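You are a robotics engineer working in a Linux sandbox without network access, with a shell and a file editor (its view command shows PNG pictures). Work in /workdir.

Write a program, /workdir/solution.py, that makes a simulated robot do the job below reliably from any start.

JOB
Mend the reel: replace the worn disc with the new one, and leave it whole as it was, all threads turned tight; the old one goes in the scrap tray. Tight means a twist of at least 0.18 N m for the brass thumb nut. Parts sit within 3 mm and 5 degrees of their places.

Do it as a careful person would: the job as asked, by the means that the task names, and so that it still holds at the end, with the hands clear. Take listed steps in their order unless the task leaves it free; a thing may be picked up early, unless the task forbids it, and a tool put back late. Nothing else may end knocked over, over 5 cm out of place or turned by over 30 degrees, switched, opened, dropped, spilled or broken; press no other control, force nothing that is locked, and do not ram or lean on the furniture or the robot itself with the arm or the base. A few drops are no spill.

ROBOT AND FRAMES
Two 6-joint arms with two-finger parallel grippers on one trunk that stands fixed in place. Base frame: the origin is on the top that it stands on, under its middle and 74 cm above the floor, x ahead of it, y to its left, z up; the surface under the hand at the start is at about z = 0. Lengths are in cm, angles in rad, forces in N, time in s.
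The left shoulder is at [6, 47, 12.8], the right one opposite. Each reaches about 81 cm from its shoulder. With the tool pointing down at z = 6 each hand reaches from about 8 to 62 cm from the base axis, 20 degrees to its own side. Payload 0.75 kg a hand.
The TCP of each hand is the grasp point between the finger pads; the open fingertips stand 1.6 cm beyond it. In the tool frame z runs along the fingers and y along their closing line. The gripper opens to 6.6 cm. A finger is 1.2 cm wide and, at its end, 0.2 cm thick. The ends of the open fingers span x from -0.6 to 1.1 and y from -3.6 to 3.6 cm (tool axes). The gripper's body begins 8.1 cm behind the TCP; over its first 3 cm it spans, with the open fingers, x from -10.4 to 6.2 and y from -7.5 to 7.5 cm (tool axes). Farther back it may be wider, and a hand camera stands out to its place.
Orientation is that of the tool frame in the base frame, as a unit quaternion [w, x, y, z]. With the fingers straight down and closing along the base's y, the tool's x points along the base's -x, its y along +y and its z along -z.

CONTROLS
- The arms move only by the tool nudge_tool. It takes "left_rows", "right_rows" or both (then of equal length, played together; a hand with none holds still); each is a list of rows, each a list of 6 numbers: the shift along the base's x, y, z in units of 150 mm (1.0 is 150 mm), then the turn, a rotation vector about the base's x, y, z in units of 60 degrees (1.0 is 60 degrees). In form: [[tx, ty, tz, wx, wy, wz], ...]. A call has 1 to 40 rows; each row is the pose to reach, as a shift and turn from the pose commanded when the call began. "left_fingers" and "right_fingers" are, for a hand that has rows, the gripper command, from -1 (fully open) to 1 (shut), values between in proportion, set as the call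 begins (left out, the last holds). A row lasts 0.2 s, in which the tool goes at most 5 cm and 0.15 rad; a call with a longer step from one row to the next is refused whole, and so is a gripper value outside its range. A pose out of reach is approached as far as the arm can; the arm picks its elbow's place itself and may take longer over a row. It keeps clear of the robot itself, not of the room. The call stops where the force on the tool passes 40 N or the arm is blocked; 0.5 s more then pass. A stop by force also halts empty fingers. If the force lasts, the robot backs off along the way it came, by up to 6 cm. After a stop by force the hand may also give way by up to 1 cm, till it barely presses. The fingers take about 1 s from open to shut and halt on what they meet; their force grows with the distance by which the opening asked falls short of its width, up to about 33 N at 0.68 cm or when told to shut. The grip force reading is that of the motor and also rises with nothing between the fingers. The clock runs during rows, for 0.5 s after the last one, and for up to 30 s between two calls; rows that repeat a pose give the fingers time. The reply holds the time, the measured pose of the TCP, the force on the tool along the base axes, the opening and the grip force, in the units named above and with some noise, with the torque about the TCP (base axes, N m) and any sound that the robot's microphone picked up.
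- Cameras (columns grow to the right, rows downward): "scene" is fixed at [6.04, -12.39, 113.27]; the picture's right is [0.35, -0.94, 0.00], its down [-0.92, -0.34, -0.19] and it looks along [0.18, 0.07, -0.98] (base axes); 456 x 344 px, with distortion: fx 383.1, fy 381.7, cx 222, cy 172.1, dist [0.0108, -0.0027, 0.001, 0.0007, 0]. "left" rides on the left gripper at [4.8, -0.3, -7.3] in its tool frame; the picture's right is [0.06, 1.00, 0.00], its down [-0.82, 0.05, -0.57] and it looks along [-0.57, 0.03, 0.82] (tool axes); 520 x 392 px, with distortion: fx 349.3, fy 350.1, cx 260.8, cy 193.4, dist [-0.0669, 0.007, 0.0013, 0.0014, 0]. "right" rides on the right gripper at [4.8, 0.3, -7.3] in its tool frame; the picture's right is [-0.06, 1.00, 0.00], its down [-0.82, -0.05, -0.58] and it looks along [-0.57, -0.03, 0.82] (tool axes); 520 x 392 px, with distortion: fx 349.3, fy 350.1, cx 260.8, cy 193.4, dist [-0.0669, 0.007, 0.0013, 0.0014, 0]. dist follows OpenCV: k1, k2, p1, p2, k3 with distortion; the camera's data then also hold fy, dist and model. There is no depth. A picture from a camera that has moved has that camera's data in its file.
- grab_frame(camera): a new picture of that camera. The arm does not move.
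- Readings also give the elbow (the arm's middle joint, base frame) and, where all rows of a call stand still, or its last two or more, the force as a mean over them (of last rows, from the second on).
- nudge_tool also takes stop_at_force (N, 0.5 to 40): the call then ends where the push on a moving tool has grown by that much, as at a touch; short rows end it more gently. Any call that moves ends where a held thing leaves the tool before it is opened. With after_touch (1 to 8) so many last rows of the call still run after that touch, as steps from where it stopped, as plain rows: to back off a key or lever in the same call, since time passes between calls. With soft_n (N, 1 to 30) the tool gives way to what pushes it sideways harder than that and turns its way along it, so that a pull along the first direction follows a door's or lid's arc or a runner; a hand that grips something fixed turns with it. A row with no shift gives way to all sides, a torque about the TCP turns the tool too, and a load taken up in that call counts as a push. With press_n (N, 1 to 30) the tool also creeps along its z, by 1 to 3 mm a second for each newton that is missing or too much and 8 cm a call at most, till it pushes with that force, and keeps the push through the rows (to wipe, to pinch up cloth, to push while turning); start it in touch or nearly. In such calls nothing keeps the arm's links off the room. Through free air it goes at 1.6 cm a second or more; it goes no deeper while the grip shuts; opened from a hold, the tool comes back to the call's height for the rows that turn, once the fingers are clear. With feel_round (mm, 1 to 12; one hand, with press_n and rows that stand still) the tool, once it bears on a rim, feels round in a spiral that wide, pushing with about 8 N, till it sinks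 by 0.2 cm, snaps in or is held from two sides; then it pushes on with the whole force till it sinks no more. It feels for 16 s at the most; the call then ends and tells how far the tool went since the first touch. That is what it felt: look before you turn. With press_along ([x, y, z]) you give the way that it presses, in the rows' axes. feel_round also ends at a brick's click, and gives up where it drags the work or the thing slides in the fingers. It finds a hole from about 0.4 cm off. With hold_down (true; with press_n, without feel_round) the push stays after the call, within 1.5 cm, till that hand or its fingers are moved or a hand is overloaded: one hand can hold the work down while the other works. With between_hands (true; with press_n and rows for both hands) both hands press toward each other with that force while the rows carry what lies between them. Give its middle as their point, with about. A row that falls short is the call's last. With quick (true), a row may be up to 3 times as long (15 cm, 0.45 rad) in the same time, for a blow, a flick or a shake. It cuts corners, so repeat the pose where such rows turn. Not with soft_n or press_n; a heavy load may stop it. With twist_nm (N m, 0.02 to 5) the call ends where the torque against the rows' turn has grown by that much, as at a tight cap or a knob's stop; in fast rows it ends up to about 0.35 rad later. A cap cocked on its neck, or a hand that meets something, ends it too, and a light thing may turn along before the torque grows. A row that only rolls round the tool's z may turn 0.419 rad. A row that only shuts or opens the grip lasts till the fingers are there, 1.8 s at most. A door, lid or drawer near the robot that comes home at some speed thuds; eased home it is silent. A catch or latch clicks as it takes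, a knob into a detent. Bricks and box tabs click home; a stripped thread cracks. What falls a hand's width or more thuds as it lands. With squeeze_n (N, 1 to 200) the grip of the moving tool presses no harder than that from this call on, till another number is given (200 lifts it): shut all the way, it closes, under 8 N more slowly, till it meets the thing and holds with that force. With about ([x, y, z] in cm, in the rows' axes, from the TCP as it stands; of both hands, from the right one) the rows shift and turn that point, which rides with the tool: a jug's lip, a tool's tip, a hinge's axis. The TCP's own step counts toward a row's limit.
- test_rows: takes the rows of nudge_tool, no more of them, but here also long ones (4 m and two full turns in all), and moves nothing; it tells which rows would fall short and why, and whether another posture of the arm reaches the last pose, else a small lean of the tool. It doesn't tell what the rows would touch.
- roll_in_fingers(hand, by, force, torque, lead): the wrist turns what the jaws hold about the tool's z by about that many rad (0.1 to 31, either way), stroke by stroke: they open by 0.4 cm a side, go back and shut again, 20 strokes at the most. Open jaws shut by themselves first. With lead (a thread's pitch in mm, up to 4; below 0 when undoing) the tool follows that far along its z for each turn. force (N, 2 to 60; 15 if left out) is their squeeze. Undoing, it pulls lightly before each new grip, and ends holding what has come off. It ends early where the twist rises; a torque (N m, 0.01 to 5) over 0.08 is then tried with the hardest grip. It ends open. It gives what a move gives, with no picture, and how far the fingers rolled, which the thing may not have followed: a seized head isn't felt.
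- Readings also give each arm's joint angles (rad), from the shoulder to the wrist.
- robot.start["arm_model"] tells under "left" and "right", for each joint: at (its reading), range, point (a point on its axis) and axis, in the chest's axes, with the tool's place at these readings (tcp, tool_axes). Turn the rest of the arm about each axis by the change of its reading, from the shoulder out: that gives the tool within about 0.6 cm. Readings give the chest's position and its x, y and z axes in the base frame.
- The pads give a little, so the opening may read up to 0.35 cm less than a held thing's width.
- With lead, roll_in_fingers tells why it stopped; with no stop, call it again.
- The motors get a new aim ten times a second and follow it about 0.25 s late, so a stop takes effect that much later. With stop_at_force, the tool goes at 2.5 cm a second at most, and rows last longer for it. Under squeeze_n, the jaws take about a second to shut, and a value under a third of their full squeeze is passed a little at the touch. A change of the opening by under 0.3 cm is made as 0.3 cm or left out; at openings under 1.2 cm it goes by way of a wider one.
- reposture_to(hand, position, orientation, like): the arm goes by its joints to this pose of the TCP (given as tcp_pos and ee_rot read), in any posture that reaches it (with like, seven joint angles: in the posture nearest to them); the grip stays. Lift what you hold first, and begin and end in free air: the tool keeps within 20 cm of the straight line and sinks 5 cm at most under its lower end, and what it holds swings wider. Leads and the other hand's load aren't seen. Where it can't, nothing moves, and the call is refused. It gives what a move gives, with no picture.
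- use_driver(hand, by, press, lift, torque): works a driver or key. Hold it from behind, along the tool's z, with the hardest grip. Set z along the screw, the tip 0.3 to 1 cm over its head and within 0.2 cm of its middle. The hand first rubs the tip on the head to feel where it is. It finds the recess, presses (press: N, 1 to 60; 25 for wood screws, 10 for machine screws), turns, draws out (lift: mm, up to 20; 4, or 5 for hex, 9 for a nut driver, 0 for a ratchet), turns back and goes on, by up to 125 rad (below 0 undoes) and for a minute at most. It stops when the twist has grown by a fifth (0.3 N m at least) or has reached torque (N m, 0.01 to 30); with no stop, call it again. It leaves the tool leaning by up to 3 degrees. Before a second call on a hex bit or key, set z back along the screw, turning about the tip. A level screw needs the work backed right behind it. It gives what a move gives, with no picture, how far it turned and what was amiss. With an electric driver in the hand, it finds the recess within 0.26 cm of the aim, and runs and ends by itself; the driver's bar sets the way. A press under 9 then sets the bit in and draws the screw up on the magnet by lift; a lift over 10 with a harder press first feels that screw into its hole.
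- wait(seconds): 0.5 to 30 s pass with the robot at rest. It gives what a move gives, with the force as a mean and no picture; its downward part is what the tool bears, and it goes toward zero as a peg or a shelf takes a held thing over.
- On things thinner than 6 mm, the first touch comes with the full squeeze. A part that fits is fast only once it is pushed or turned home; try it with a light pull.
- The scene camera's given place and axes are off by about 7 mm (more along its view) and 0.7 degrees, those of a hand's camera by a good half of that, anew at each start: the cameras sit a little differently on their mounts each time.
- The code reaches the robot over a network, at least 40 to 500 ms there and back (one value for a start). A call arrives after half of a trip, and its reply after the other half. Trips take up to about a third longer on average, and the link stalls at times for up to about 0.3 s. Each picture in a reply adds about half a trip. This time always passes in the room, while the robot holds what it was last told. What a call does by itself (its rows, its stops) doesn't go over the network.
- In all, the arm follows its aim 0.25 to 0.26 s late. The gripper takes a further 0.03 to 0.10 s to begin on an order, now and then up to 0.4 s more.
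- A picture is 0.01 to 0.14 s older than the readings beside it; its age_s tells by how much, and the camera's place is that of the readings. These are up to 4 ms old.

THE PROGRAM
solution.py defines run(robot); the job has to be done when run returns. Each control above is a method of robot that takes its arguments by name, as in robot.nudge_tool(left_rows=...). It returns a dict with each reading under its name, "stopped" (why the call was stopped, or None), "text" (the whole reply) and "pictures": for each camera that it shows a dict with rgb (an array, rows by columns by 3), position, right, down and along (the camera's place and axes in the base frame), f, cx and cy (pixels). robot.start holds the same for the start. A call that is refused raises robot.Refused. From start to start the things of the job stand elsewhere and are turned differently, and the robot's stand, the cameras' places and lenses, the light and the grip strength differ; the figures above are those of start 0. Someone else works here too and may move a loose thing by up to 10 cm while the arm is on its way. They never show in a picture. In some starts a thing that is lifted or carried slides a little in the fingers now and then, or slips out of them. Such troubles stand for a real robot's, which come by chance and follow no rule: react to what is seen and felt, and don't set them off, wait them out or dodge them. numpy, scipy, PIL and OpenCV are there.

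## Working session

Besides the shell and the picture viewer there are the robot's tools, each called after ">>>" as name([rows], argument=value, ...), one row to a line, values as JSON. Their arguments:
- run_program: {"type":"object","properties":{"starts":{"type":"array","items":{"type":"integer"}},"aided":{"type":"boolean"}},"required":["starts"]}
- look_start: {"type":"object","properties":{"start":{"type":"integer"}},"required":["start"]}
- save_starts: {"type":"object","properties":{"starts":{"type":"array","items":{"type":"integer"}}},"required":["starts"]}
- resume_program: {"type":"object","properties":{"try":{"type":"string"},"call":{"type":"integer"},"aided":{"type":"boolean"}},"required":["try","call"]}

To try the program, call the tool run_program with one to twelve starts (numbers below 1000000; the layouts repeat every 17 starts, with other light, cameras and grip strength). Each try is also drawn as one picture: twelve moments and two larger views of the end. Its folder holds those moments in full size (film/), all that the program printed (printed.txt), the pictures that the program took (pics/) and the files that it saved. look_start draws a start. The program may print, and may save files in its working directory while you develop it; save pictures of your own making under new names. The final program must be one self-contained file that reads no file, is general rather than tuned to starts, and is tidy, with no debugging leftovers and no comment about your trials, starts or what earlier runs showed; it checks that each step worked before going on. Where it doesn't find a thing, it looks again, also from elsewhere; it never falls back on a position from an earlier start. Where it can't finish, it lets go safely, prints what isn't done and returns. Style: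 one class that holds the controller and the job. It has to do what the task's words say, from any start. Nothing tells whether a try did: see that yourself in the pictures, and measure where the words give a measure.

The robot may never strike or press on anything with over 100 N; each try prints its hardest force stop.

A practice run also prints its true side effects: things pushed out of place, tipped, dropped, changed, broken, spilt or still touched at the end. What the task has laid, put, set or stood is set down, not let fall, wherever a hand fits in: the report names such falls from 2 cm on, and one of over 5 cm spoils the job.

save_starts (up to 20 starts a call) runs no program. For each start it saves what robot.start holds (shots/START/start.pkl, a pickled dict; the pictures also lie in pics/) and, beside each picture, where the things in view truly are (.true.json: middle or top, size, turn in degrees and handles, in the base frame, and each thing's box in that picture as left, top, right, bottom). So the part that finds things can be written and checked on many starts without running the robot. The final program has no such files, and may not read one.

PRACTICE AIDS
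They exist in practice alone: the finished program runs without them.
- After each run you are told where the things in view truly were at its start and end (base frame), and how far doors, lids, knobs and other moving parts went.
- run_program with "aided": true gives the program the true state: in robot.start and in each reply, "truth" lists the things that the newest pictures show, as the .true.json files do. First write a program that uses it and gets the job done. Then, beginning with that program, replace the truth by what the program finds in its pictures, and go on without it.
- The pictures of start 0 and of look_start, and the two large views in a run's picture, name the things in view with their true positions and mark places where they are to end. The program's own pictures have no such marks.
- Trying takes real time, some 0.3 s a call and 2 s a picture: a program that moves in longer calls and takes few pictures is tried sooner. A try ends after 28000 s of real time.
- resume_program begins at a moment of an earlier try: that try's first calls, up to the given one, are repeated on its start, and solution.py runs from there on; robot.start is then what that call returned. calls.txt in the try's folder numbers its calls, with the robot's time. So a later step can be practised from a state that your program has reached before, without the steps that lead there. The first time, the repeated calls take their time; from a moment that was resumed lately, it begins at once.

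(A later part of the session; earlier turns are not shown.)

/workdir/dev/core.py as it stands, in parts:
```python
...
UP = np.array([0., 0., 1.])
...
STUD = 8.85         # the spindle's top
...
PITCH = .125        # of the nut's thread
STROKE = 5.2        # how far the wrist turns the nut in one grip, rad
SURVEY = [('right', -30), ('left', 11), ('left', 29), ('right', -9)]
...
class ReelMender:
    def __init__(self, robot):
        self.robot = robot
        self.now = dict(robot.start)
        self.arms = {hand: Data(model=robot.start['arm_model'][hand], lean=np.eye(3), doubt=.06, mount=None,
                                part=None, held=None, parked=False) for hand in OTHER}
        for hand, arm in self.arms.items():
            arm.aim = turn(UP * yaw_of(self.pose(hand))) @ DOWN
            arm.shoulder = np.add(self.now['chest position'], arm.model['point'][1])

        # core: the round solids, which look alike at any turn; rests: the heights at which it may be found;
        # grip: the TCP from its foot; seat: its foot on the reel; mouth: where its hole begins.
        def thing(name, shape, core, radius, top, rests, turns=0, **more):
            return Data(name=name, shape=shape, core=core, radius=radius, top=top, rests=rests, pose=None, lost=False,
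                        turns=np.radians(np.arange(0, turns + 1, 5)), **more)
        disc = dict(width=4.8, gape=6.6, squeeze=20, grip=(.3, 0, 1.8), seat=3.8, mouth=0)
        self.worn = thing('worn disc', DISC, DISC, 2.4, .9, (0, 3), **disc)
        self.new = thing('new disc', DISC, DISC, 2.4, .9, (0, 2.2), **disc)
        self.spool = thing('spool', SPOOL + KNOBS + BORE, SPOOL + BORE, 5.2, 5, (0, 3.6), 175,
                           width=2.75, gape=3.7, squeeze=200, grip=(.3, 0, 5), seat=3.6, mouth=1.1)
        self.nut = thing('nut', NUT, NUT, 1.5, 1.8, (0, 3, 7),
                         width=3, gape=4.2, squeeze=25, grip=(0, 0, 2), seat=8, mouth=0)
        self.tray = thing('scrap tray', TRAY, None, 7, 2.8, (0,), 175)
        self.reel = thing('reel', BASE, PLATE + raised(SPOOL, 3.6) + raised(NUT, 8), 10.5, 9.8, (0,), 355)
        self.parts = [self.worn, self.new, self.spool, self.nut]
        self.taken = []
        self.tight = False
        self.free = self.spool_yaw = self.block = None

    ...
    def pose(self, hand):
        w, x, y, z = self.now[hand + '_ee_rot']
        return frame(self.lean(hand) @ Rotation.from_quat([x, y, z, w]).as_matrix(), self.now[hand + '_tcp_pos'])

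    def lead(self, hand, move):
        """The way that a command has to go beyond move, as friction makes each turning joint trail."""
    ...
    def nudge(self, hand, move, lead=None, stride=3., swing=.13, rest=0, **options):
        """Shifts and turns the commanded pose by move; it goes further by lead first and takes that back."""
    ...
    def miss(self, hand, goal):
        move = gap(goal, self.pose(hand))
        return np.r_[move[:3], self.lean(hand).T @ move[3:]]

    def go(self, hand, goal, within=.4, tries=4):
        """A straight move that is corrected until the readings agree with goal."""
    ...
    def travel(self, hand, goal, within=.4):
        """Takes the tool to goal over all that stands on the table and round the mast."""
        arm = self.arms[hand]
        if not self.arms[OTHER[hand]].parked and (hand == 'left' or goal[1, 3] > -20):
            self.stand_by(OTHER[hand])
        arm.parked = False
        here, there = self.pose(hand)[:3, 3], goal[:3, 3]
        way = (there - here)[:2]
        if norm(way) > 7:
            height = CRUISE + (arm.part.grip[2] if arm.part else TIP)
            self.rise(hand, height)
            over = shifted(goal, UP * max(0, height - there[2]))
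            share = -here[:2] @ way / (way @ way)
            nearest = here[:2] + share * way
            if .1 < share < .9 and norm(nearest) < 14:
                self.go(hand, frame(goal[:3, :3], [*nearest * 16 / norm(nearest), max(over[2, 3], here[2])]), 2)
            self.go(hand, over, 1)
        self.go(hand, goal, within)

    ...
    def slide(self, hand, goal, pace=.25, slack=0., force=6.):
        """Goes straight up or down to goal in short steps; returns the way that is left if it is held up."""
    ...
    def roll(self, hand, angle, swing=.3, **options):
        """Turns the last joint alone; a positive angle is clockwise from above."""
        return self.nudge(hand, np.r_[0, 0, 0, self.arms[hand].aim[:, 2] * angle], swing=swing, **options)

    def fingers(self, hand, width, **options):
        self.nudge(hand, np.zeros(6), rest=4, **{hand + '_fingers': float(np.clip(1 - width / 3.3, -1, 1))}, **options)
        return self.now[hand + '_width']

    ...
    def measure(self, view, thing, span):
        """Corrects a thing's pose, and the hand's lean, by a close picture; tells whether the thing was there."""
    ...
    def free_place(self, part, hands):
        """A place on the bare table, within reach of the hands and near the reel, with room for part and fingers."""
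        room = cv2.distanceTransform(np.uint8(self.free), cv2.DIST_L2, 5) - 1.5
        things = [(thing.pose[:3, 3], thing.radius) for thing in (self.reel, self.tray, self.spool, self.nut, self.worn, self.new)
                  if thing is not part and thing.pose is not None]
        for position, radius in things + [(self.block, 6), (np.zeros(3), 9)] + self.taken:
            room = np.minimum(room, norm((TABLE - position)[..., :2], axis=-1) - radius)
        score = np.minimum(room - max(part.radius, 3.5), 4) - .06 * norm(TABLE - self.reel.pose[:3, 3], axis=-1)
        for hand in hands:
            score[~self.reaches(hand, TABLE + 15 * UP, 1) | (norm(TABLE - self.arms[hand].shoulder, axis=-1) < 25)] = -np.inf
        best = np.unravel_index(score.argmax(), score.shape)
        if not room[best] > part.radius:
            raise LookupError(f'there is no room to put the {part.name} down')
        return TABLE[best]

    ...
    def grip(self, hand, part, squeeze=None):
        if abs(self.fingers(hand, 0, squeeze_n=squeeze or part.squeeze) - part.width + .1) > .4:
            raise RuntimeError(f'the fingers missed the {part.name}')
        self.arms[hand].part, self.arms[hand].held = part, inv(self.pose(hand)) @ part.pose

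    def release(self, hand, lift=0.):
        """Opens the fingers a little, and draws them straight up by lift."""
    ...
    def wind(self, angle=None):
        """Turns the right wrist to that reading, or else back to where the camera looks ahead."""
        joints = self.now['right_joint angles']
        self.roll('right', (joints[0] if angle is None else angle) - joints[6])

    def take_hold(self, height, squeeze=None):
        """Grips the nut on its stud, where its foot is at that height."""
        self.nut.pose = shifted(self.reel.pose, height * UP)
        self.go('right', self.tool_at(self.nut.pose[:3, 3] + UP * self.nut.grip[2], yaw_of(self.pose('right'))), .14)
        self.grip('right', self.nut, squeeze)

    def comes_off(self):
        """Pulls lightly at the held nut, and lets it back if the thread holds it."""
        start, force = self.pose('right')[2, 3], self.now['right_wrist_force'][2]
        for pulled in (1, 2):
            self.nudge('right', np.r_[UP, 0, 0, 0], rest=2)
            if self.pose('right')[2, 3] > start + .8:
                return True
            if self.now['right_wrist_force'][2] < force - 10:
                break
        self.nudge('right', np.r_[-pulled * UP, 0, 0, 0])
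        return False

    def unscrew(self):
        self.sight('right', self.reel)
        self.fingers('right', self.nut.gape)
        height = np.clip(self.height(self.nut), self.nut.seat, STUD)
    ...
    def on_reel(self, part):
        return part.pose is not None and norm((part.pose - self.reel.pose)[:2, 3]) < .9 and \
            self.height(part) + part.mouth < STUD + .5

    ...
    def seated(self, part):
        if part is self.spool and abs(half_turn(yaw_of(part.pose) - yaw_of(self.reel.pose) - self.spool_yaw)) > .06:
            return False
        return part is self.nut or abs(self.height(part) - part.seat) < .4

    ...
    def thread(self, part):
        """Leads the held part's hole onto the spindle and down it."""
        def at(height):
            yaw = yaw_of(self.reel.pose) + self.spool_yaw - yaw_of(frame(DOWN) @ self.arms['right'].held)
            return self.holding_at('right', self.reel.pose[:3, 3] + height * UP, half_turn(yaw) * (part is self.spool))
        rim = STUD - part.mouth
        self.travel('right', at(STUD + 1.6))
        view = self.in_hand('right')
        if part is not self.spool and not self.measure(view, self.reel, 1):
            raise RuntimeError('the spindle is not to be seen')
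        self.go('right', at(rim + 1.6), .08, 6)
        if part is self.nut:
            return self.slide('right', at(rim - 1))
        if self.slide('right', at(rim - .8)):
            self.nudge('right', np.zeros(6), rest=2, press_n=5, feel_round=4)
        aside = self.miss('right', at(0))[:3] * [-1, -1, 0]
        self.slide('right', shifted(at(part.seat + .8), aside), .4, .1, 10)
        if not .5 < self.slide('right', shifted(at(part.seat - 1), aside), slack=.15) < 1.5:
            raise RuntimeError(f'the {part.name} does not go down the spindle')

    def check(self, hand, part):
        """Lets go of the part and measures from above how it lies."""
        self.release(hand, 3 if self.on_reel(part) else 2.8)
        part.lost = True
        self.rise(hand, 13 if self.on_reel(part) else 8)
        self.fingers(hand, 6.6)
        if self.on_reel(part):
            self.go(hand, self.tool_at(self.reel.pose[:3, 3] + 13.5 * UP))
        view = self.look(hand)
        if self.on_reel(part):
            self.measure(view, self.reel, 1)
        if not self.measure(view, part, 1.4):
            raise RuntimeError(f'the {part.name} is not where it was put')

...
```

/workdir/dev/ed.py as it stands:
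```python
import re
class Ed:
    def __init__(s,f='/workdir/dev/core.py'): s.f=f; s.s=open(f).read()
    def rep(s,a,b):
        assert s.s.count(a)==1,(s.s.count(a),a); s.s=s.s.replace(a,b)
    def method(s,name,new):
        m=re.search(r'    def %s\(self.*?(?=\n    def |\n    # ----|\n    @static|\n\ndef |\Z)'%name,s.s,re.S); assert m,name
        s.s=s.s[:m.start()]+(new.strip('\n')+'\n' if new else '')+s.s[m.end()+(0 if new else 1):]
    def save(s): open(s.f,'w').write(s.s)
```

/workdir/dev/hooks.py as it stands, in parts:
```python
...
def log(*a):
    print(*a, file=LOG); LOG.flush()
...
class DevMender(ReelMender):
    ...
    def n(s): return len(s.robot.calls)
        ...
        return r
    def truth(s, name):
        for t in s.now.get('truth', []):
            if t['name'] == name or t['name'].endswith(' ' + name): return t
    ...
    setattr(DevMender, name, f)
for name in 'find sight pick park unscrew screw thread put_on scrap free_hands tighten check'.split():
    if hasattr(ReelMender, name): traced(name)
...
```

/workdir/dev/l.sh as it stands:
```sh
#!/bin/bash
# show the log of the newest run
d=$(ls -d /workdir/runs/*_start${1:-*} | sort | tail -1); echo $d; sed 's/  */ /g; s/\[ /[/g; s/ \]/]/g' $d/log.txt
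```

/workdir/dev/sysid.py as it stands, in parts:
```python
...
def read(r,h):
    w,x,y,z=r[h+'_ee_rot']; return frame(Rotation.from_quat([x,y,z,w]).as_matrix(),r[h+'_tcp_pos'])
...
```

```bash
cd /workdir && for s in 2 3; do dev/l.sh $s | grep -E "TOUCH|FELT|!|ROLLED|PULLED|Error" | sed 's/| t [0-9.]* p/p/; s/yaw [-0-9.]* F/F/; s/T \[[^]]*\] q6 [-0-9.]* //; s/gf [0-9.]* //' | cut -c1-330; done; dev/l.sh 2 | grep -B6 -m1 SETB | cut -c1-200
```

```text
#93 TOUCH (0, 0) est [0.03 -0.01 8.75] p [22.96, -31.95, 10.71] F [1.8, 1.9, 3.2] w 2.86 TRUE [23.0, -32.0, 9.6] yaw -59.0 tilt 0
#94 ! nudge_tool ['the right tool went since the first touch: [-0.04, 0.0, -0.24]']
#94 FELT est [-0.01 -0.02 8.52] p [22.93, -31.96, 10.48] F [0.5, 1.7, 3.3] w 2.87 TRUE [23.0, -32.0, 9.7] yaw -52.0 tilt 0
#112 TOUCH (0.2, 0) est [0.19 -0. 8.74] p [22.96, -31.95, 10.49] F [0.1, -0.4, -3.6] w 2.87 TRUE [23.0, -32.0, 9.6] yaw -52.0 tilt 0
#113 ! nudge_tool ['the right tool went since the first touch: [-0.05, -0.06, -0.15]', 'stopped in row 3 (right hand): it sank and bears again, or is held from two sides; the commanded pose is now the measured one']
#113 FELT est [0.18 -0.06 8.58] p [22.92, -32.01, 10.33] F [-0.5, -1.6, -0.5] w 2.87 TRUE [23.0, -32.0, 9.6] yaw -52.0 tilt 0
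#133 TOUCH (-0.2, 0) est [-0.13 0.03 8.82] p [22.72, -31.94, 10.45] F [1.5, 2.4, 0.6] w 2.87 TRUE [22.8, -32.0, 9.7] yaw -52.0 tilt 1
#134 ! nudge_tool ['the right tool went since the first touch: [0.14, 0.0, -0.58]', 'stopped in row 3 (right hand): it sank and bears again, or is held from two sides; the commanded pose is now the measured one']
#134 FELT est [0.02 -0. 8.2] p [22.86, -31.95, 9.83] F [-1.4, -0.8, 0.0] w 2.65 TRUE [23.0, -32.0, 9.6] yaw -54.0 tilt 0
#150 TOUCH (0.35, 0) est [0.2 0.01 8.56] p [22.96, -31.96, 9.7] F [-3.1, 0.0, 2.0] w 2.62 TRUE [23.0, -32.0, 9.6] yaw -53.0 tilt 0
#151 ! nudge_tool ['the right tool went since the first touch: [0.0, -0.05, -0.06]']
#151 FELT est [0.27 -0.02 8.49] p [22.99, -32.03, 9.62] F [7.0, 3.4, 1.4] w 2.59 TRUE [23.0, -32.0, 9.7] yaw -53.0 tilt 2
#169 TOUCH (-0.35, 0) est [-0.38 0.01 8.77] p [22.59, -31.89, 9.63] F [2.1, 1.3, 0.9] w 2.58 TRUE [22.6, -31.9, 9.7] yaw -53.0 tilt 2
#170 ! nudge_tool ['the right tool went since the first touch: [0.3, -0.18, 0.0]']
#170 FELT est [0.02 -0.12 8.77] p [22.98, -32.02, 9.64] F [5.1, 9.1, 3.9] w 2.56 TRUE [23.0, -32.1, 9.8] yaw -53.0 tilt 4
#186 TOUCH (0, 0.3) est [0.12 0.12 8.96] p [23.04, -31.93, 9.65] F [2.3, -1.0, 4.8] w 2.59 TRUE [22.9, -32.0, 9.7] yaw -49.0 tilt 5
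#187 ! nudge_tool ['the right tool went since the first touch: [0.73, -0.54, 0.0]']
#187 FELT est [0.87 -0.42 8.95] p [23.78, -32.48, 9.64] F [3.6, 2.9, 8.3] w 2.58 TRUE [23.7, -32.5, 9.8] yaw -50.0 tilt 2
#204 TOUCH (0, -0.3) est [-0.01 -0.31 8.87] p [23.04, -32.24, 9.64] F [0.6, -0.5, 2.0] w 2.58 TRUE [23.0, -32.3, 9.8] yaw -50.0 tilt 1
#205 ! nudge_tool ['the right tool went since the first touch: [-0.06, 0.22, -0.02]']
#205 FELT est [-0.02 -0.03 8.85] p [23.02, -31.98, 9.62] F [0.0, 1.7, 2.1] w 2.62 TRUE [23.0, -32.0, 9.7] yaw -47.0 tilt 0
#222 TOUCH (0.25, 0.25) est [0.32 0.21 8.76] p [23.32, -31.71, 9.63] F [1.3, 1.0, 1.5] w 2.6 TRUE [23.3, -31.7, 9.7] yaw -49.0 tilt 3
#223 ! nudge_tool ['the right tool went since the first touch: [-0.1, -0.27, -0.01]']
#223 FELT est [0.22 -0.01 8.74] p [23.22, -31.95, 9.61] F [-3.8, 2.2, 4.6] w 2.56 TRUE [23.0, -32.0, 9.8] yaw -51.0 tilt 0
#242 TOUCH (0, 0) est [0.05 -0.03 8.94] p [23.2, -31.92, 9.65] F [0.9, -0.4, 1.7] w 2.56 TRUE [23.0, -32.0, 9.8] yaw -51.0 tilt 2
#243 ! nudge_tool ['the right tool went since the first touch: [-0.12, -0.11, -0.03]']
#243 FELT est [-0.02 -0.09 8.89] p [23.12, -32.0, 9.6] F [-0.9, 2.2, 9.8] w 2.58 TRUE [23.0, -32.1, 9.7] yaw -54.0 tilt 5
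#244 ROLLED p [23.06, -32.11, 9.6] F [-3.8, 0.3, 12.2] w 2.57 TRUE [23.0, -32.1, 9.8] yaw -82.0 tilt 6
#245 PULLED p [22.58, -32.59, 9.73] F [0.5, 0.9, -3.1] w 2.56 TRUE [22.5, -32.6, 9.9] yaw -82.0 tilt 6
#247 ROLLED p [23.02, -32.16, 9.64] F [-1.8, 0.2, 7.6] w 2.6 TRUE [23.0, -32.0, 9.6] yaw -111.0 tilt 0
#248 PULLED p [22.77, -32.61, 9.87] F [0.7, 1.6, -1.4] w 2.6 TRUE [22.7, -32.4, 9.9] yaw -111.0 tilt 1
#250 ROLLED p [22.99, -32.3, 9.62] F [-3.4, -2.2, 12.7] w 2.58 TRUE [23.1, -32.0, 9.8] yaw -142.0 tilt 7
#251 PULLED p [22.63, -32.6, 9.74] F [0.0, 0.6, -3.1] w 2.57 TRUE [22.7, -32.3, 9.9] yaw -143.0 tilt 8
#253 ROLLED p [22.8, -32.34, 9.59] F [-6.0, -1.5, 11.8] w 2.58 TRUE [23.0, -32.0, 9.8] yaw -171.0 tilt 5
#254 PULLED p [22.63, -32.53, 9.85] F [-0.6, -1.8, -3.4] w 2.57 TRUE [22.9, -32.2, 10.0] yaw -171.0 tilt 6
#90 TOUCH (0, 0) est [0.06 0.03 8.71] p [13.14, -22.08, 10.95] F [1.4, 3.5, 3.4] w 2.88 TRUE [13.0, -22.0, 9.6] yaw -95.0 tilt 0
#91 ! nudge_tool ['the right tool went since the first touch: [0.0, 0.0, -0.17]']
#91 FELT est [0.05 0.02 8.52] p [13.13, -22.1, 10.76] F [0.7, 3.4, 4.2] w 2.88 TRUE [13.0, -22.0, 9.6] yaw -98.0 tilt 0
#97 ! nudge_tool ['stopped in row 1 (right hand): the held thing left the tool; the commanded pose is now the measured one']
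 raise RuntimeError(f'the {part.name} slipped out of the fingers')
RuntimeError: the nut slipped out of the fingers
```

```bash
cd /workdir && for s in 0 1 4 5; do grep -E " hold | turned " runs/014_start$s/log.txt | sed -E 's/.* (hold|turned) .* p (\[[^]]*\]).* F (\[[^]]*\]).*TRUE (\[[^]]*\]).*tilt (.*)/\1 \2 \3 \4 \5/' | awk 'NR<5{print} NR>=5&&NR%2==0{printf "%s ",$10}END{print ""}'; done; grep -B7 -m1 "SETB" runs/014_start2/log.txt | cut -c1-160; grep -B5 -m1 "SETB" runs/014_start3/log.txt | cut -c1-160
```

```text
hold [27.55, -16.63, 11.0] [-0.4, 0.8, 1.1] [28.0, -17.0, 9.6] 0
turned [27.65, -16.64, 10.92] [-1.1, 0.6, 1.8] [28.0, -17.0, 9.5] 0
hold [27.59, -16.59, 10.86] [0.9, -0.1, 1.0] [28.0, -17.0, 9.5] 0
turned [27.66, -16.67, 10.76] [1.4, 0.1, 3.3] [28.0, -17.0, 9.4] 0
9.3] 9.2] 9.1] 9.0] 8.9] 8.9] 
hold [8.37, -21.43, 10.62] [-1.3, 0.1, 1.1] [8.0, -22.0, 9.6] 0
turned [8.28, -21.49, 10.52] [-0.4, 2.6, 0.1] [8.0, -22.0, 9.5] 0
hold [8.33, -21.53, 10.48] [-0.4, -0.3, 1.0] [8.0, -22.0, 9.5] 0
turned [8.31, -21.51, 10.43] [0.8, -0.4, -0.2] [8.0, -22.0, 9.4] 0
9.3] 9.2] 9.1] 9.0] 8.9] 8.9] 
hold [12.48, -27.13, 10.76] [-0.3, 3.7, 2.1] [13.0, -27.0, 9.6] 0
turned [12.56, -27.1, 10.74] [1.5, 5.9, -0.3] [13.0, -27.0, 9.5] 0
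hold [12.44, -27.17, 10.74] [0.2, 4.1, 0.2] [13.0, -27.0, 9.5] 0
turned [12.55, -27.1, 10.73] [-0.3, 4.7, -0.6] [13.0, -27.0, 9.4] 0
9.3] 9.2] 9.1] 9.0] 8.9] 8.9] 
hold [27.94, -36.93, 10.72] [2.4, 2.0, 0.8] [28.0, -37.0, 9.6] 0
turned [27.91, -36.95, 10.59] [-0.3, -0.5, -0.4] [28.0, -37.0, 9.5] 0
hold [27.9, -36.9, 10.77] [-1.0, -0.6, 1.1] [28.0, -37.0, 9.5] 0
turned [27.88, -36.96, 10.69] [-1.1, -1.3, 0.3] [28.0, -37.0, 9.4] 0
9.3] 9.2] 9.1] 9.0] 8.9] 8.9] 
#186   slide r [14.21 -6.99  0.49] left 1.20 F [-0.1, -2.2, 1.9] TRUE [14.0, -7.1, 0.5] yaw -90.0 tilt 1
      ~ 4,-17,274/2 7,-13,248/2 8,-16,230/2 6,-15,204/1 9,-14,172/2 2,-12,145/3 3,-12,125/2 3,-15,120/9 3,-20,120/2
#188   go r [14.29 -7.56  5.76] n 1 miss [-0.08 -0.18  0.97  0.34  0.12  0.23]
#188 > pick left worn disc t 348.2
#188 > sight left worn disc t 348.2
#190   go r [14.37 -7.38 15.  ] n 1 miss [-0.1  -0.44 -0.13 -0.   -0.   -0.11]
#191   go r [ 20. -33.  32.] n 1 miss [-0.18  0.12 -0.5  -0.46 -0.66  0.23]
#195 ! SETBACK in sight the left hand did not get to [16. -4. 33.]
#182   go r [12.08 -7.43  5.94] n 1 miss [-0.05  0.07  0.97  0.8  -0.11 -0.12]
#182 > pick left worn disc t 325.6
#182 > sight left worn disc t 325.6
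#184   go r [12.13 -7.49 15.  ] n 1 miss [-0.11 -0.35  0.05  0.12 -0.11  0.23]
#185   go r [ 20. -33.  32.] n 1 miss [-0.25 -0.08 -0.6  -0.44 -0.58  0.11]
#189 ! SETBACK in sight the left hand did not get to [15. -4. 32.]
```

```bash
cd /workdir && cat > dev/t.py <<'E'
from ed import Ed
e=Ed()
e.rep("max(over[2, 3], here[2])]), 2)","over[2, 3]]), 2)")
e.rep("(np.zeros(3), 9)]","(np.zeros(3), 11)]")
e.rep("STROKE = 5.2 ","TIGHT = .24         # the twist that counts as tight, N m: what the job asks and a margin\nSTROKE = 5.2 ")
e.rep("squeeze=25, grip","squeeze=200, grip")
e.rep("""            raise RuntimeError(f'the fingers missed the {part.name}')""","""            part.lost = True
            raise RuntimeError(f'the fingers missed the {part.name}')""")
e.method('comes_off','''
    def comes_off(self):
        """Pulls lightly at the held nut, and lets it back if the thread holds it."""
        start, force = self.pose('right')[2, 3], self.now['right_wrist_force'][2]
        up, pulled = np.r_[UP, 0, 0, 0], np.zeros(6)
        for pull in (.3 * up + 1.5 * self.lead('right', up), .4 * up, .5 * up, .5 * up):
            self.nudge('right', pull, rest=2)
            pulled += pull
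            if self.pose('right')[2, 3] > start + .7:
                return True
            if self.now['right_wrist_force'][2] < force - 10:
                break
        self.nudge('right', -pulled)
        return False
''')
e.method('screw','''
    def twist_of_step(self):
        return self.roll('right', .04, rest=6)['right_wrist_torque'][2]

    def tighten(self, height):
        """Turns the nut on by small steps in the hardest grip; returns the twist reached beyond the wrist's friction."""
        self.wind(-1)
        friction = np.mean([self.twist_of_step() for _ in range(5)][1:])
        self.take_hold(height)
        twists, reached = [0.], 0.
        while reached < TIGHT + .04 and len(twists) < 15:
            twists.append(self.twist_of_step() - friction)
            reached = max(reached, np.mean(twists[-2:]))
        return reached

    def screw(self):
        """Runs the nut down in a light grip until it bears, and tightens it."""
        self.fingers('right', self.nut.gape)
        height = np.clip(self.height(self.nut), self.nut.seat, STUD - .1)
        for stroke in range(12):
            self.wind(-STROKE / 2)
            self.take_hold(height, 12)
            bears = self.roll('right', STROKE, .2, twist_nm=.1)['stopped']
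            height = max(self.nut.seat, height - PITCH * STROKE / 2 / np.pi)
            self.release('right')
            if bears or stroke > 7:
                if self.tighten(height) > TIGHT:
                    self.tight = True
                    return self.check('right', self.nut)
                self.release('right')
        self.nut.lost = True
        raise RuntimeError('the nut does not draw tight')
''')
e.rep("""        self.go('right', at(rim + 1.6), .08, 6)
        if part is self.nut:
            return self.slide('right', at(rim - 1))
""","""        self.go('right', at(rim + 1.6), .08, 6)
        if part is self.nut:
            for _ in range(6):
                if .5 < self.slide('right', at(rim - 1)) < 1.4 and norm(self.miss('right', at(0))[:2]) < .12:
                    return
                self.slide('right', at(rim + .8), .4)
            raise RuntimeError('the nut does not settle on the stud')
""")
e.rep("""        if self.on_reel(part):
            self.measure(view, self.reel, 1)
""","""        if self.on_reel(part):
            self.measure(view, self.reel, 1)
        if part is self.nut:
            self.measure(view, self.spool, .4)
""")
e.rep("        return part is self.nut or abs(self.height(part) - part.seat) < .4","        return (part is self.nut and not self.tight) or abs(self.height(part) - part.seat) < .4")
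e.save()
h=Ed('/workdir/dev/hooks.py')
h.rep("    def truth(s, name):","""    def twist_of_step(s):
        r = super().twist_of_step(); t = s.truth('nut'); s.tw = getattr(s, 'tw', '') + ' %.2f/%d' % (r, t['yaw'] if t else 0); return r
    def tighten(s, height):
        s.tw = ''; r = super().tighten(height); log('#%d' % s.n(), '  tighten %.2f:' % r, s.tw); return r
    def truth(s, name):""")
h.rep("free_hands tighten check","free_hands check")
h.save()
E
python dev/t.py; echo "def script(m): m.run()" > dev/full.py; cat dev/core.py dev/hooks.py dev/full.py > solution.py; python -c "import ast;ast.parse(open('solution.py').read())"
```

```text
(no output)
```

>>> run_program(starts=[2,3,6,7,8,9,10,11,12,13,14,15], aided=true)

```text
start 2: the program ran to its end; ended at 837 s after 460 calls; force stops 0; side effects: none; picture: runs/016_start2/film.png
truly, at the start (base frame, cm): new disc middle [26.7, -1.9, 2.7], turned -108.0 degrees; walnut spool middle [23.0, -32.0, 6.1], turned -90.0 degrees; brass thumb nut middle [23.0, -32.0, 8.9], turned -90.0 degrees; scrap top [17.7, 14.1, 0.4], turned -113.0 degrees; reel leaflet middle [57.4, -36.4, 13.3], turned -71.0 degrees; reel grease can middle [68.5, 45.0, 2.5], turned -14.0 degrees; spool of line middle [66.5, 35.0, 3.0], turned 0.0 degrees
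truly, at the end (base frame, cm): walnut spool middle [23.0, -32.1, 6.1], turned -91.0 degrees; brass thumb nut middle [23.0, -32.0, 8.9], turned -68.0 degrees; worn disc middle [17.5, 13.6, 0.9], turned -92.0 degrees; scrap top [17.7, 13.7, 0.4], turned -112.0 degrees; scrap tray middle [17.7, 13.7, 1.4], turned -112.0 degrees; reel leaflet middle [57.4, -36.4, 13.3], turned -71.0 degrees; spares block middle [26.7, -2.0, 1.6], turned -108.0 degrees
The reel is mended.

start 3: the program ran to its end; ended at 981 s after 603 calls; force stops 0; side effects: none; picture: runs/016_start3/film.png
truly, at the start (base frame, cm): new disc middle [19.2, 4.4, 2.7], turned -98.0 degrees; walnut spool middle [13.0, -22.0, 6.1], turned -90.0 degrees; brass thumb nut middle [13.0, -22.0, 8.9], turned -90.0 degrees; scrap top [2.7, 24.8, 0.4], turned -93.0 degrees; reel leaflet middle [36.6, -34.7, 13.3], turned -100.0 degrees; spool of line middle [56.5, 45.0, 3.0], turned 0.0 degrees; reel grease can middle [58.5, 55.0, 2.5], turned -14.0 degrees; spool of line middle [58.5, -67.0, 3.0], turned 14.0 degrees
truly, at the end (base frame, cm): walnut spool middle [13.0, -22.1, 6.1], turned -91.0 degrees; brass thumb nut middle [13.0, -22.0, 8.9], turned -91.0 degrees; worn disc middle [2.8, 24.4, 0.9], turned -90.0 degrees; scrap top [2.7, 24.3, 0.4], turned -93.0 degrees; reel leaflet middle [36.6, -34.7, 13.3], turned -100.0 degrees; scrap tray middle [2.7, 24.3, 1.4], turned -93.0 degrees; spares block middle [19.2, 4.4, 1.6], turned -98.0 degrees
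The reel is mended.

start 6: the program ran to its end; ended at 814 s after 481 calls; force stops 0; side effects: none; picture: runs/016_start6/film.png
truly, at the start (base frame, cm): new disc middle [36.2, -4.7, 2.7], turned -91.0 degrees; walnut spool middle [28.0, -27.0, 6.1], turned -90.0 degrees; brass thumb nut middle [28.0, -27.0, 8.9], turned -90.0 degrees; scrap top [21.7, 21.6, 0.4], turned -117.0 degrees; reel leaflet middle [51.6, -40.6, 13.3], turned -87.0 degrees; scrap tray middle [21.7, 21.6, 1.4], turned -117.0 degrees; spares block middle [36.2, -4.7, 1.6], turned -91.0 degrees
truly, at the end (base frame, cm): walnut spool middle [28.0, -27.1, 6.1], turned -91.0 degrees; brass thumb nut middle [28.0, -27.0, 8.9], turned -69.0 degrees; worn disc middle [22.0, 22.5, 0.9], turned -89.0 degrees; scrap top [21.8, 22.0, 0.4], turned -118.0 degrees; scrap tray middle [21.8, 22.0, 1.4], turned -118.0 degrees; reel leaflet middle [51.6, -40.6, 13.3], turned -87.0 degrees; spares block middle [36.2, -4.7, 1.6], turned -91.0 degrees
The reel is mended.

start 7: the program ran to its end; ended at 877 s after 581 calls; force stops 0; side effects: none; picture: runs/016_start7/film.png
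truly, at the start (base frame, cm): new disc middle [12.0, -10.9, 2.7], turned -123.0 degrees; walnut spool middle [23.0, -32.0, 6.1], turned -90.0 degrees; brass thumb nut middle [23.0, -32.0, 8.9], turned -90.0 degrees; scrap top [28.1, -15.2, 0.4], turned -115.0 degrees; reel leaflet middle [51.6, -39.2, 13.3], turned -78.0 degrees; scrap tray middle [28.1, -15.2, 1.4], turned -115.0 degrees; spares block middle [12.0, -10.9, 1.6], turned -123.0 degrees
truly, at the end (base frame, cm): walnut spool middle [23.0, -32.1, 6.1], turned -92.0 degrees; brass thumb nut middle [23.0, -32.0, 8.9], turned -79.0 degrees; worn disc middle [28.2, -14.7, 0.9], turned -87.0 degrees; scrap top [28.1, -14.8, 0.4], turned -115.0 degrees; scrap tray middle [28.1, -14.8, 1.4], turned -115.0 degrees; reel leaflet middle [51.6, -39.2, 13.3], turned -78.0 degrees; spares block middle [11.9, -11.1, 1.6], turned -123.0 degrees
Setback: the spool was not where it had been
Setback: the nut does not settle on the stud
The reel is mended.

start 8: the program ran to its end; ended at 700 s after 419 calls; force stops 0; side effects: none; picture: runs/016_start8/film.png
truly, at the start (base frame, cm): new disc middle [27.2, -1.1, 2.7], turned -104.0 degrees; walnut spool middle [28.0, -37.0, 6.1], turned -90.0 degrees; brass thumb nut middle [28.0, -37.0, 8.9], turned -90.0 degrees; scrap top [28.7, -18.6, 0.4], turned 8.0 degrees; reel leaflet middle [50.7, -57.3, 13.3], turned -88.0 degrees; scrap tray middle [28.7, -18.6, 1.4], turned 8.0 degrees
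truly, at the end (base frame, cm): walnut spool middle [28.0, -37.0, 6.1], turned -88.0 degrees; brass thumb nut middle [28.0, -37.0, 8.9], turned -39.0 degrees; worn disc middle [28.5, -18.8, 0.9], turned -91.0 degrees; scrap top [28.6, -18.8, 0.4], turned 7.0 degrees; scrap tray middle [28.6, -18.8, 1.4], turned 7.0 degrees
The reel is mended.

start 9: the program ran to its end; ended at 1002 s after 499 calls; force stops 0; side effects: none; picture: runs/016_start9/film.png
truly, at the start (base frame, cm): new disc middle [10.8, 1.8, 2.7], turned -78.0 degrees; walnut spool middle [13.0, -27.0, 6.1], turned -90.0 degrees; brass thumb nut middle [13.0, -27.0, 8.9], turned -90.0 degrees; scrap top [23.4, 16.7, 0.4], turned -126.0 degrees; reel leaflet middle [46.5, -38.5, 13.3], turned -80.0 degrees; spool of line middle [56.5, 40.0, 3.0], turned 0.0 degrees; reel grease can middle [58.5, 50.0, 2.5], turned -14.0 degrees; scrap tray middle [23.4, 16.7, 1.4], turned -126.0 degrees
truly, at the end (base frame, cm): walnut spool middle [13.1, -27.0, 6.1], turned -90.0 degrees; brass thumb nut middle [13.0, -27.0, 8.9], turned -83.0 degrees; worn disc middle [23.2, 17.3, 0.9], turned -86.0 degrees; scrap top [23.3, 17.2, 0.4], turned -126.0 degrees; reel leaflet middle [46.5, -38.5, 13.3], turned -80.0 degrees; scrap tray middle [23.3, 17.2, 1.4], turned -126.0 degrees
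Setback: the worn disc was not where it had been
The reel is mended.

start 10: the program ran to its end; ended at 884 s after 487 calls; force stops 0; side effects: none; picture: runs/016_start10/film.png
truly, at the start (base frame, cm): new disc middle [29.2, 0.5, 2.7], turned -107.0 degrees; walnut spool middle [23.0, -22.0, 6.1], turned -90.0 degrees; brass thumb nut middle [23.0, -22.0, 8.9], turned -90.0 degrees; scrap top [9.6, 21.2, 0.4], turned -92.0 degrees; spares block middle [29.2, 0.5, 1.6], turned -107.0 degrees; reel leaflet middle [52.5, -37.9, 13.3], turned -74.0 degrees; scrap tray middle [9.6, 21.2, 1.4], turned -92.0 degrees
truly, at the end (base frame, cm): new disc middle [22.9, -22.0, 4.3], turned -105.0 degrees; walnut spool middle [23.0, -22.1, 6.1], turned -88.0 degrees; brass thumb nut middle [23.0, -22.0, 8.9], turned -70.0 degrees; worn disc middle [9.5, 21.2, 0.9], turned -89.0 degrees; scrap top [9.5, 20.6, 0.4], turned -92.0 degrees; scrap tray middle [9.5, 20.6, 1.4], turned -92.0 degrees; reel leaflet middle [52.5, -37.9, 13.3], turned -74.0 degrees
Setback: the reel was not where it had been
The reel is mended.

start 11: the program ran to its end; ended at 1088 s after 687 calls; force stops 41, the hardest at 68 N; side effects: none; picture: runs/016_start11/film.png
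truly, at the start (base frame, cm): new disc middle [14.7, -14.4, 2.7], turned -124.0 degrees; walnut spool middle [28.0, -37.0, 6.1], turned -90.0 degrees; brass thumb nut middle [28.0, -37.0, 8.9], turned -90.0 degrees; scrap top [26.6, 11.8, 0.4], turned -82.0 degrees; reel leaflet middle [59.1, -35.2, 13.3], turned -100.0 degrees; spares block middle [14.7, -14.4, 1.6], turned -124.0 degrees; reel grease can middle [73.5, 40.0, 2.5], turned -14.0 degrees; spool of line middle [71.5, 30.0, 3.0], turned 0.0 degrees
truly, at the end (base frame, cm): new disc middle [14.7, -14.4, 2.7], turned -124.0 degrees; walnut spool middle [28.0, -37.1, 6.1], turned -52.0 degrees; brass thumb nut middle [33.7, -20.0, 0.9], turned -60.0 degrees; scrap top [26.6, 11.8, 0.4], turned -82.0 degrees; spares block middle [14.7, -14.4, 1.6], turned -124.0 degrees; scrap tray middle [26.6, 11.8, 1.4], turned -82.0 degrees
ped in row 4 (right hand): the force on the tool passed its limit at 55 N (the readings are from after the stop); the commanded pose is now the measured one
Setback: the right hand was stopped: stopped in row 4 (right hand): the force on the tool passed its limit at 49 N (the readings are from after the stop); the commanded pose is now the measured one
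Setback: the right hand was stopped: stopped in row 4 (right hand): the force on the tool passed its limit at 53 N (the readings are from after the stop); the commanded pose is now the measured one
Setback: the right hand was stopped: stopped in row 4 (right hand): the force on the tool passed its limit at 68 N (the readings are from after the stop); the commanded pose is now the measured one
Setback: the right hand was stopped: stopped in row 4 (right hand): the force on the tool passed its limit at 48 N (the readings are from after the stop); the commanded pose is now the measured one
Setback: the right hand was stopped: stopped in row 4 (right hand): the force on the tool passed its limit at 48 N (the readings are from after the stop); the commanded pose is now the measured one
Setback: the right hand was stopped: stopped in row 3 (right hand): the force on the tool passed its limit at 47 N (the readings are from after the stop); the commanded pose is now the measured one
Setback: the right hand was stopped: stopped in row 4 (right hand): the force on the tool passed its limit at 48 N (the readings are from after the stop); the commanded pose is now the measured one
Setback: the right hand was stopped: stopped in row 4 (right hand): the force on the tool passed its limit at 48 N (the readings are from after the stop); the commanded pose is now the measured one
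Setback: the right hand was stopped: stopped in row 4 (right hand): the force on the tool passed its limit at 40 N (the readings are from after the stop); the commanded pose is now the measured one
Setback: the right hand was stopped: stopped in row 4 (right hand): the force on the tool passed its limit at 49 N (the readings are from after the stop); the commanded pose is now the measured one
Setback: the right hand was stopped: stopped in row 4 (right hand): the force on the tool passed its limit at 61 N (the readings are from after the stop); the commanded pose is now the measured one
Not done: the worn disc is not in the scrap tray; the nut is not tight; the new disc is not in its place; the spool is not in its place; the nut is not in its place

start 12: the program ran to its end; ended at 976 s after 515 calls; force stops 0; side effects: none; picture: runs/016_start12/film.png
truly, at the start (base frame, cm): new disc middle [28.9, 9.5, 2.7], turned -94.0 degrees; walnut spool middle [28.0, -27.0, 6.1], turned -90.0 degrees; brass thumb nut middle [28.0, -27.0, 8.9], turned -90.0 degrees; scrap top [32.0, 22.2, 0.4], turned -112.0 degrees; spares block middle [28.9, 9.5, 1.6], turned -94.0 degrees; scrap tray middle [32.0, 22.2, 1.4], turned -112.0 degrees; reel leaflet middle [63.4, -32.4, 13.3], turned -93.0 degrees
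truly, at the end (base frame, cm): new disc middle [27.9, -27.1, 4.3], turned -95.0 degrees; walnut spool middle [28.0, -27.1, 6.1], turned -90.0 degrees; brass thumb nut middle [28.0, -27.0, 8.9], turned -55.0 degrees; worn disc middle [31.8, 21.7, 0.9], turned -92.0 degrees; scrap top [32.0, 21.7, 0.4], turned -112.0 degrees; scrap tray middle [32.0, 21.7, 1.4], turned -112.0 degrees; spares block middle [28.9, 9.6, 1.6], turned -94.0 degrees
The reel is mended.

start 13: the program ran to its end; ended at 1321 s after 701 calls; force stops 0; side effects: none; picture: runs/016_start13/film.png
truly, at the start (base frame, cm): new disc middle [15.3, -5.2, 2.7], turned -125.0 degrees; walnut spool middle [28.0, -27.0, 6.1], turned -90.0 degrees; brass thumb nut middle [28.0, -27.0, 8.9], turned -90.0 degrees; scrap top [30.3, -8.6, 0.4], turned -48.0 degrees; reel leaflet middle [62.0, -37.1, 13.3], turned -110.0 degrees
truly, at the end (base frame, cm): walnut spool middle [27.9, -27.0, 6.1], turned -90.0 degrees; brass thumb nut middle [42.5, -30.0, 0.9], turned -134.0 degrees; worn disc middle [30.0, -8.6, 0.9], turned -90.0 degrees; scrap top [30.3, -8.6, 0.4], turned -47.0 degrees; scrap tray middle [30.3, -8.6, 1.4], turned -47.0 degrees; spares block middle [15.3, -5.3, 1.6], turned -125.0 degrees
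Setback: the fingers missed the nut
Setback: the fingers missed the nut
Setback: the fingers missed the nut
Setback: the fingers missed the nut
Setback: the fingers missed the nut
Setback: the fingers missed the nut
Setback: the fingers missed the nut
Setback: the fingers missed the nut
Setback: the fingers missed the nut
Setback: the fingers missed the nut
Setback: the fingers missed the nut
Setback: the fingers missed the nut
Setback: the fingers missed the nut
Setback: the fingers missed the nut
Setback: the fingers missed the nut
Setback: the fingers missed the nut
Setback: the fingers missed the nut
Setback: the fingers missed the nut
Setback: the fingers missed the nut
Not done: the nut is not tight

start 14: the program ran to its end; ended at 788 s after 501 calls; force stops 0; side effects: none; picture: runs/016_start14/film.png
truly, at the start (base frame, cm): new disc middle [23.5, -14.4, 2.7], turned -96.0 degrees; walnut spool middle [28.0, -37.0, 6.1], turned -90.0 degrees; brass thumb nut middle [28.0, -37.0, 8.9], turned -90.0 degrees; scrap top [22.1, 11.6, 0.4], turned -74.0 degrees; reel leaflet middle [52.7, -41.0, 13.3], turned -103.0 degrees; spares block middle [23.5, -14.4, 1.6], turned -96.0 degrees
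truly, at the end (base frame, cm): walnut spool middle [28.0, -37.1, 6.1], turned -89.0 degrees; brass thumb nut middle [28.0, -37.0, 8.9], turned -101.0 degrees; worn disc middle [22.2, 11.0, 0.9], turned -90.0 degrees; scrap top [22.0, 11.1, 0.4], turned -74.0 degrees; spares block middle [23.4, -14.5, 1.6], turned -96.0 degrees; scrap tray middle [22.0, 11.1, 1.4], turned -74.0 degrees; reel leaflet middle [52.7, -41.0, 13.3], turned -103.0 degrees
Setback: the nut was not where it had been
The reel is mended.

start 15: the program ran to its end; ended at 893 s after 529 calls; force stops 0; side effects: none; picture: runs/016_start15/film.png
truly, at the start (base frame, cm): new disc middle [28.2, -0.8, 2.7], turned -94.0 degrees; walnut spool middle [23.0, -32.0, 6.1], turned -90.0 degrees; brass thumb nut middle [23.0, -32.0, 8.9], turned -90.0 degrees; scrap top [21.5, -12.8, 0.4], turned 161.0 degrees; reel leaflet middle [55.0, -34.9, 13.3], turned -70.0 degrees; scrap tray middle [21.5, -12.8, 1.4], turned 161.0 degrees
truly, at the end (base frame, cm): walnut spool middle [23.0, -32.1, 6.1], turned -88.0 degrees; brass thumb nut middle [23.0, -32.0, 8.9], turned -57.0 degrees; worn disc middle [21.2, -12.9, 0.9], turned -90.0 degrees; scrap top [21.4, -12.9, 0.4], turned 161.0 degrees; scrap tray middle [21.4, -12.9, 1.4], turned 161.0 degrees; reel leaflet middle [55.0, -34.9, 13.3], turned -70.0 degrees
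The reel is mended.
```

```bash
cd /workdir && cat > dev/ctx.sh <<'E'
#!/bin/bash
# context of the first setback(s): run dir, lines before, lines after, count
sed 's/  */ /g; s/\[ /[/g; s/ \]/]/g; s/TRUE//' $1/log.txt | grep -m${4:-1} -B${2:-8} -A${3:-6} "SETB" | cut -c1-210
E
chmod +x dev/ctx.sh; echo == 11; dev/ctx.sh runs/016_start11 14 16; echo == 13; dev/ctx.sh runs/016_start13 16 22; grep -h tighten runs/016_*/log.txt | cut -c1-200
```

```text
== 11
#20 go r [25.11 -38.73 19.99] n 1 miss [0.39 0.13 -0.45 -0.92 -0.46 -0.69]
#21 go r [25.11 -38.73 19.99] n 1 miss [0.09 0.08 0.11 0.46 0.11 -0.23]
#22 fit 20 [28.33 -38.17 0.43] yaw 140.4 z [-0.2 0.] m 0.58 s 0.77
#23 go r [26.75 -38.16 14.21] n 1 miss [-0.14 0. 0.05 0.06 -0.23 0.23]
#24 fit 8 [29.33 -38.63 0.5] yaw -170.1 z [-0.5 0.4] m 0.57 s 0.70
#24 fit 8 [29.14 -38.55 4.11] yaw -144.3 z [0. 0.] m 0.52 s 0.93
#24 > unscrew t 43.5
#24 > sight right reel t 43.5
#26 go r [24.71 -38.54 20.28] n 1 miss [0.13 0.1 -0.04 -0.04 0.06 -0.11]
#27 fit 20 [28.18 -38.24 0.24] yaw -170.8 z [0.4 0.8] m 0.58 s 0.83
#28 go r [26.82 -37.95 14.07] n 1 miss [-0.01 -0.08 0.02 -0.18 -0.09 -0.24]
#29 fit 8 [29.27 -38.3 0.51] yaw -171.1 z [-0.7 0.1] m 0.55 s 0.71
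#29 > find reel . t 49.8
#29 spot reel 0.56 [28.6 -38.01 -0.17]
#29 ! SETBACK in sight the reel was not where it had been
#29 > free_hands t 49.8
#29 > unscrew t 49.8
#29 > sight right reel t 49.8
#31 go r [24.1 -38.01 19.63] n 1 miss [0.06 0.12 0.16 0.3 -0.05 0.45]
#32 fit 20 [28.87 -38.26 -0.21] yaw 1.9 z [-1.7 2.5] m 0.95 s 0.85
#33 go r [26.77 -37.39 13.46] n 1 miss [-0.2 -0.03 -0.24 -0.26 0.01 -0.22]
#34 fit 8 [28.3 -37.4 -0.18] yaw 2.5 z [0.6 0.4] m 0.81 s 0.71
#38 go r [28.45 -37.32 10.48] n 2 miss [-0.02 -0.08 -0.02 -0.16 0.45 -0.1]
#46 go r [28.45 -37.32 10.58] n 2 miss [0.01 -0.12 0.03 -0.1 -0.12 -0.18]
#53 go r [28.45 -37.32 10.68] n 1 miss [-0.06 -0.01 0.01 -0.13 0.16 0.27]
#89 go r [28.56 -37.28 13.4] n 1 miss [-0.15 -0.07 -0.31 -0.34 0.36 -0.33]
#90 > park right t 179.8
#91 go r [34. -20. 13.] n 1 miss [-0.07 0.21 0.22 1.21 -1.01 0.26]
#92 go r [34. -20. 8.] n 1 miss [0.09 -0.08 -0.02 0.32 -0.25 0.65]
#93 fit 2 [34.15 -19.92 5.84] yaw -0.7 z [1.1 -0.6] m 0.98 s 1.00
#93 fit 2 [34.16 -19.92 5.83] yaw -0.7 z [1.1 -0.6] m 0.98 s 1.00
== 13
#342 fit 2 [27.84 -26.88 10.79] yaw 0.7 z [0.7 0.2] m 0.92 s 1.00
#342 fit 2 [27.69 -26.86 10.95] yaw 0.7 z [0.8 1.] m 0.65 s 1.00
#342 held [-0.03 -0.03 1.8] tilt [-1.5 0.4]  [27.9, -27.1, 11.7] yaw -67.0 tilt 0
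#342 fit 16 [27.83 -26.73 0.02] yaw 2.4 z [-0.5 -0.2] m 0.90 s 0.45
#346 go r [27.69 -26.74 12.27] n 4 miss [0.02 -0.05 0.05 -0.11 -0.01 0.34]
#355 slide r [27.69 -26.74 9.67] left 1.01 F [0.2, 1.6, -0.2]  [28.1, -27.0, 9.8] yaw -62.0 tilt 11
 ~ -3,1,241/2 0,1,216/1 -6,-2,187/2 -7,-5,163/1 2,2,135/1 0,3,118/2 5,2,102/6 6,2,101/10 4,0,101/-0
#355 > check right nut t 573.6
#362 slide r [27.73 -26.74 13.68] left 0.00 F [0.3, -0.2, -2.9] 
 ~ -26,-17,-268/-3 6,-5,-204/-4 8,-3,-147/-3 6,-5,-89/-3 11,3,-20/-3 0,-6,39/-3
#365 go r [27.72 -26.77 13.52] n 2 miss [0.01 0.03 -0.02 -0.12 0.1 -0.12]
#366 fit 20 [27.68 -26.77 -0.] yaw 2.4 z [0.1 0.1] m 0.78 s 0.68
#366 fit 10 [27.69 -26.76 3.61] yaw 1.8 z [0.3 0.1] m 0.79 s 0.85
#366 fit 4 [27.39 -26.69 7.76] yaw 0.4 z [-0.2 0.] m 0.58 s 1.00
#366 > screw t 587.4
#372 go r [27.7 -26.76 10.] n 4 miss [0.03 0.08 0.03 0.14 -0.15 0.23]
#373 ! SETBACK in screw the fingers missed the nut
#373 > free_hands t 604.7
#375 go r [27.61 -26.71 13.] n 1 miss [-0.08 0.03 0.07 0.11 0.01 -0.12]
#377 > find nut t 614.2
#378 go r [17. -30. 32.] n 1 miss [-0.39 -0.57 -0.33 0.43 0.22 0.88]
#379 spot nut 0.92 [27.46 -25.82 5.19]
#379 > sight right nut t 617.4
#381 go r [24.46 -25.82 16.99] n 1 miss [0.29 0.23 -0.08 0.02 0.22 -0.47]
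#382 fit 4 [27.97 -26.63 5.42] yaw 0.0 z [0. 0.] m 0.63 s 1.00
#383 go r [27.97 -26.63 11.22] n 1 miss [-0.05 0.05 0.19 -0.06 -0.42 0.34]
#384 fit 4 [28.15 -26.81 5.56] yaw 0.0 z [0.5 0.] m 0.75 s 1.00
#384 > screw t 625.7
#388 go r [27.7 -26.76 10.] n 2 miss [-0.03 0.05 -0.06 -0.01 0.32 -0.]
#389 ! SETBACK in screw the fingers missed the nut
#389 > free_hands t 640.1
#391 go r [27.67 -26.79 13.] n 1 miss [0.15 0.14 0.4 0.53 -0.64 0.11]
#393 > find nut t 649.5
#394 go r [17. -30. 32.] n 1 miss [-0.68 -0.43 -0.21 0.18 0.23 0.95]
#395 spot nut 0.90 [27.6 -25.82 5.47]
#395 > sight right nut t 652.6
#397 go r [24.6 -25.82 17.27] n 1 miss [0.35 0.2 -0.24 -0.08 0.47 -0.47]
#399 go r [24.6 -25.82 17.27] n 2 miss [-0.01 -0.04 0.02 0.15 -0.22 0.11]
#400 fit 4 [28.07 -26.68 5.35] yaw 0.0 z [-0. -0.] m 0.65 s 1.00
#475   tighten 0.28:  0.05/-63 0.10/-63 0.07/-63 0.10/-63 0.05/-63 0.21/-65 0.28/-67 0.36/-68 0.37/-69
#500   tighten 0.28:  0.07/-49 0.05/-49 0.09/-49 0.08/-49 0.00/-49 0.22/-50 0.26/-52 0.23/-52 0.19/-52 0.19/-52 0.06/-52 0.18/-52 0.24/-53 0.26/-53 0.34/-54 0.33/-55
#490   tighten 0.28:  0.08/-94 0.06/-94 0.06/-94 0.09/-94 0.07/-94 0.22/-95 0.25/-97 0.29/-98 0.33/-100 0.37/-101
#516   tighten 0.27:  0.05/-49 0.09/-49 0.08/-49 0.03/-49 0.04/-49 0.20/-50 0.25/-52 0.20/-52 0.19/-52 0.18/-52 0.23/-52 0.24/-52 0.31/-53 0.30/-54 0.34/-55 0.32/-56 0.28/-56 0.26/-57 0.25/-57
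#448   tighten 0.31:  0.11/-64 0.05/-64 0.06/-64 0.00/-64 0.13/-64 0.20/-64 0.28/-65 0.20/-65 0.31/-65 0.29/-65 0.33/-66 0.33/-67 0.41/-68
#591   tighten 0.29:  0.03/-85 0.12/-85 0.05/-85 0.08/-85 0.08/-85 0.27/-86 0.34/-88 0.35/-90 0.39/-91
#468   tighten 0.29:  0.03/-63 0.04/-63 0.05/-63 0.08/-63 0.09/-63 0.22/-63 0.25/-64 0.26/-66 0.25/-67 0.28/-68 0.33/-69 0.37/-69
#570   tighten 0.26:  0.04/-72 0.09/-72 0.09/-72 0.08/-72 0.08/-72 0.21/-74 0.23/-75 0.17/-76 0.19/-76 0.18/-76 0.23/-76 0.27/-76 0.29/-77 0.36/-78 0.33/-78 0.28/-78 0.30/-79 0.23/-79 0.24/-79
#406   tighten 0.29:  0.04/-34 0.06/-34 0.03/-34 0.07/-34 0.06/-34 0.29/-35 0.26/-36 0.30/-37 0.38/-39
#487   tighten 0.32:  0.08/-76 0.06/-76 0.04/-76 0.07/-76 0.07/-76 0.21/-77 0.27/-78 0.27/-79 0.26/-80 0.22/-81 0.37/-82 0.38/-83
```

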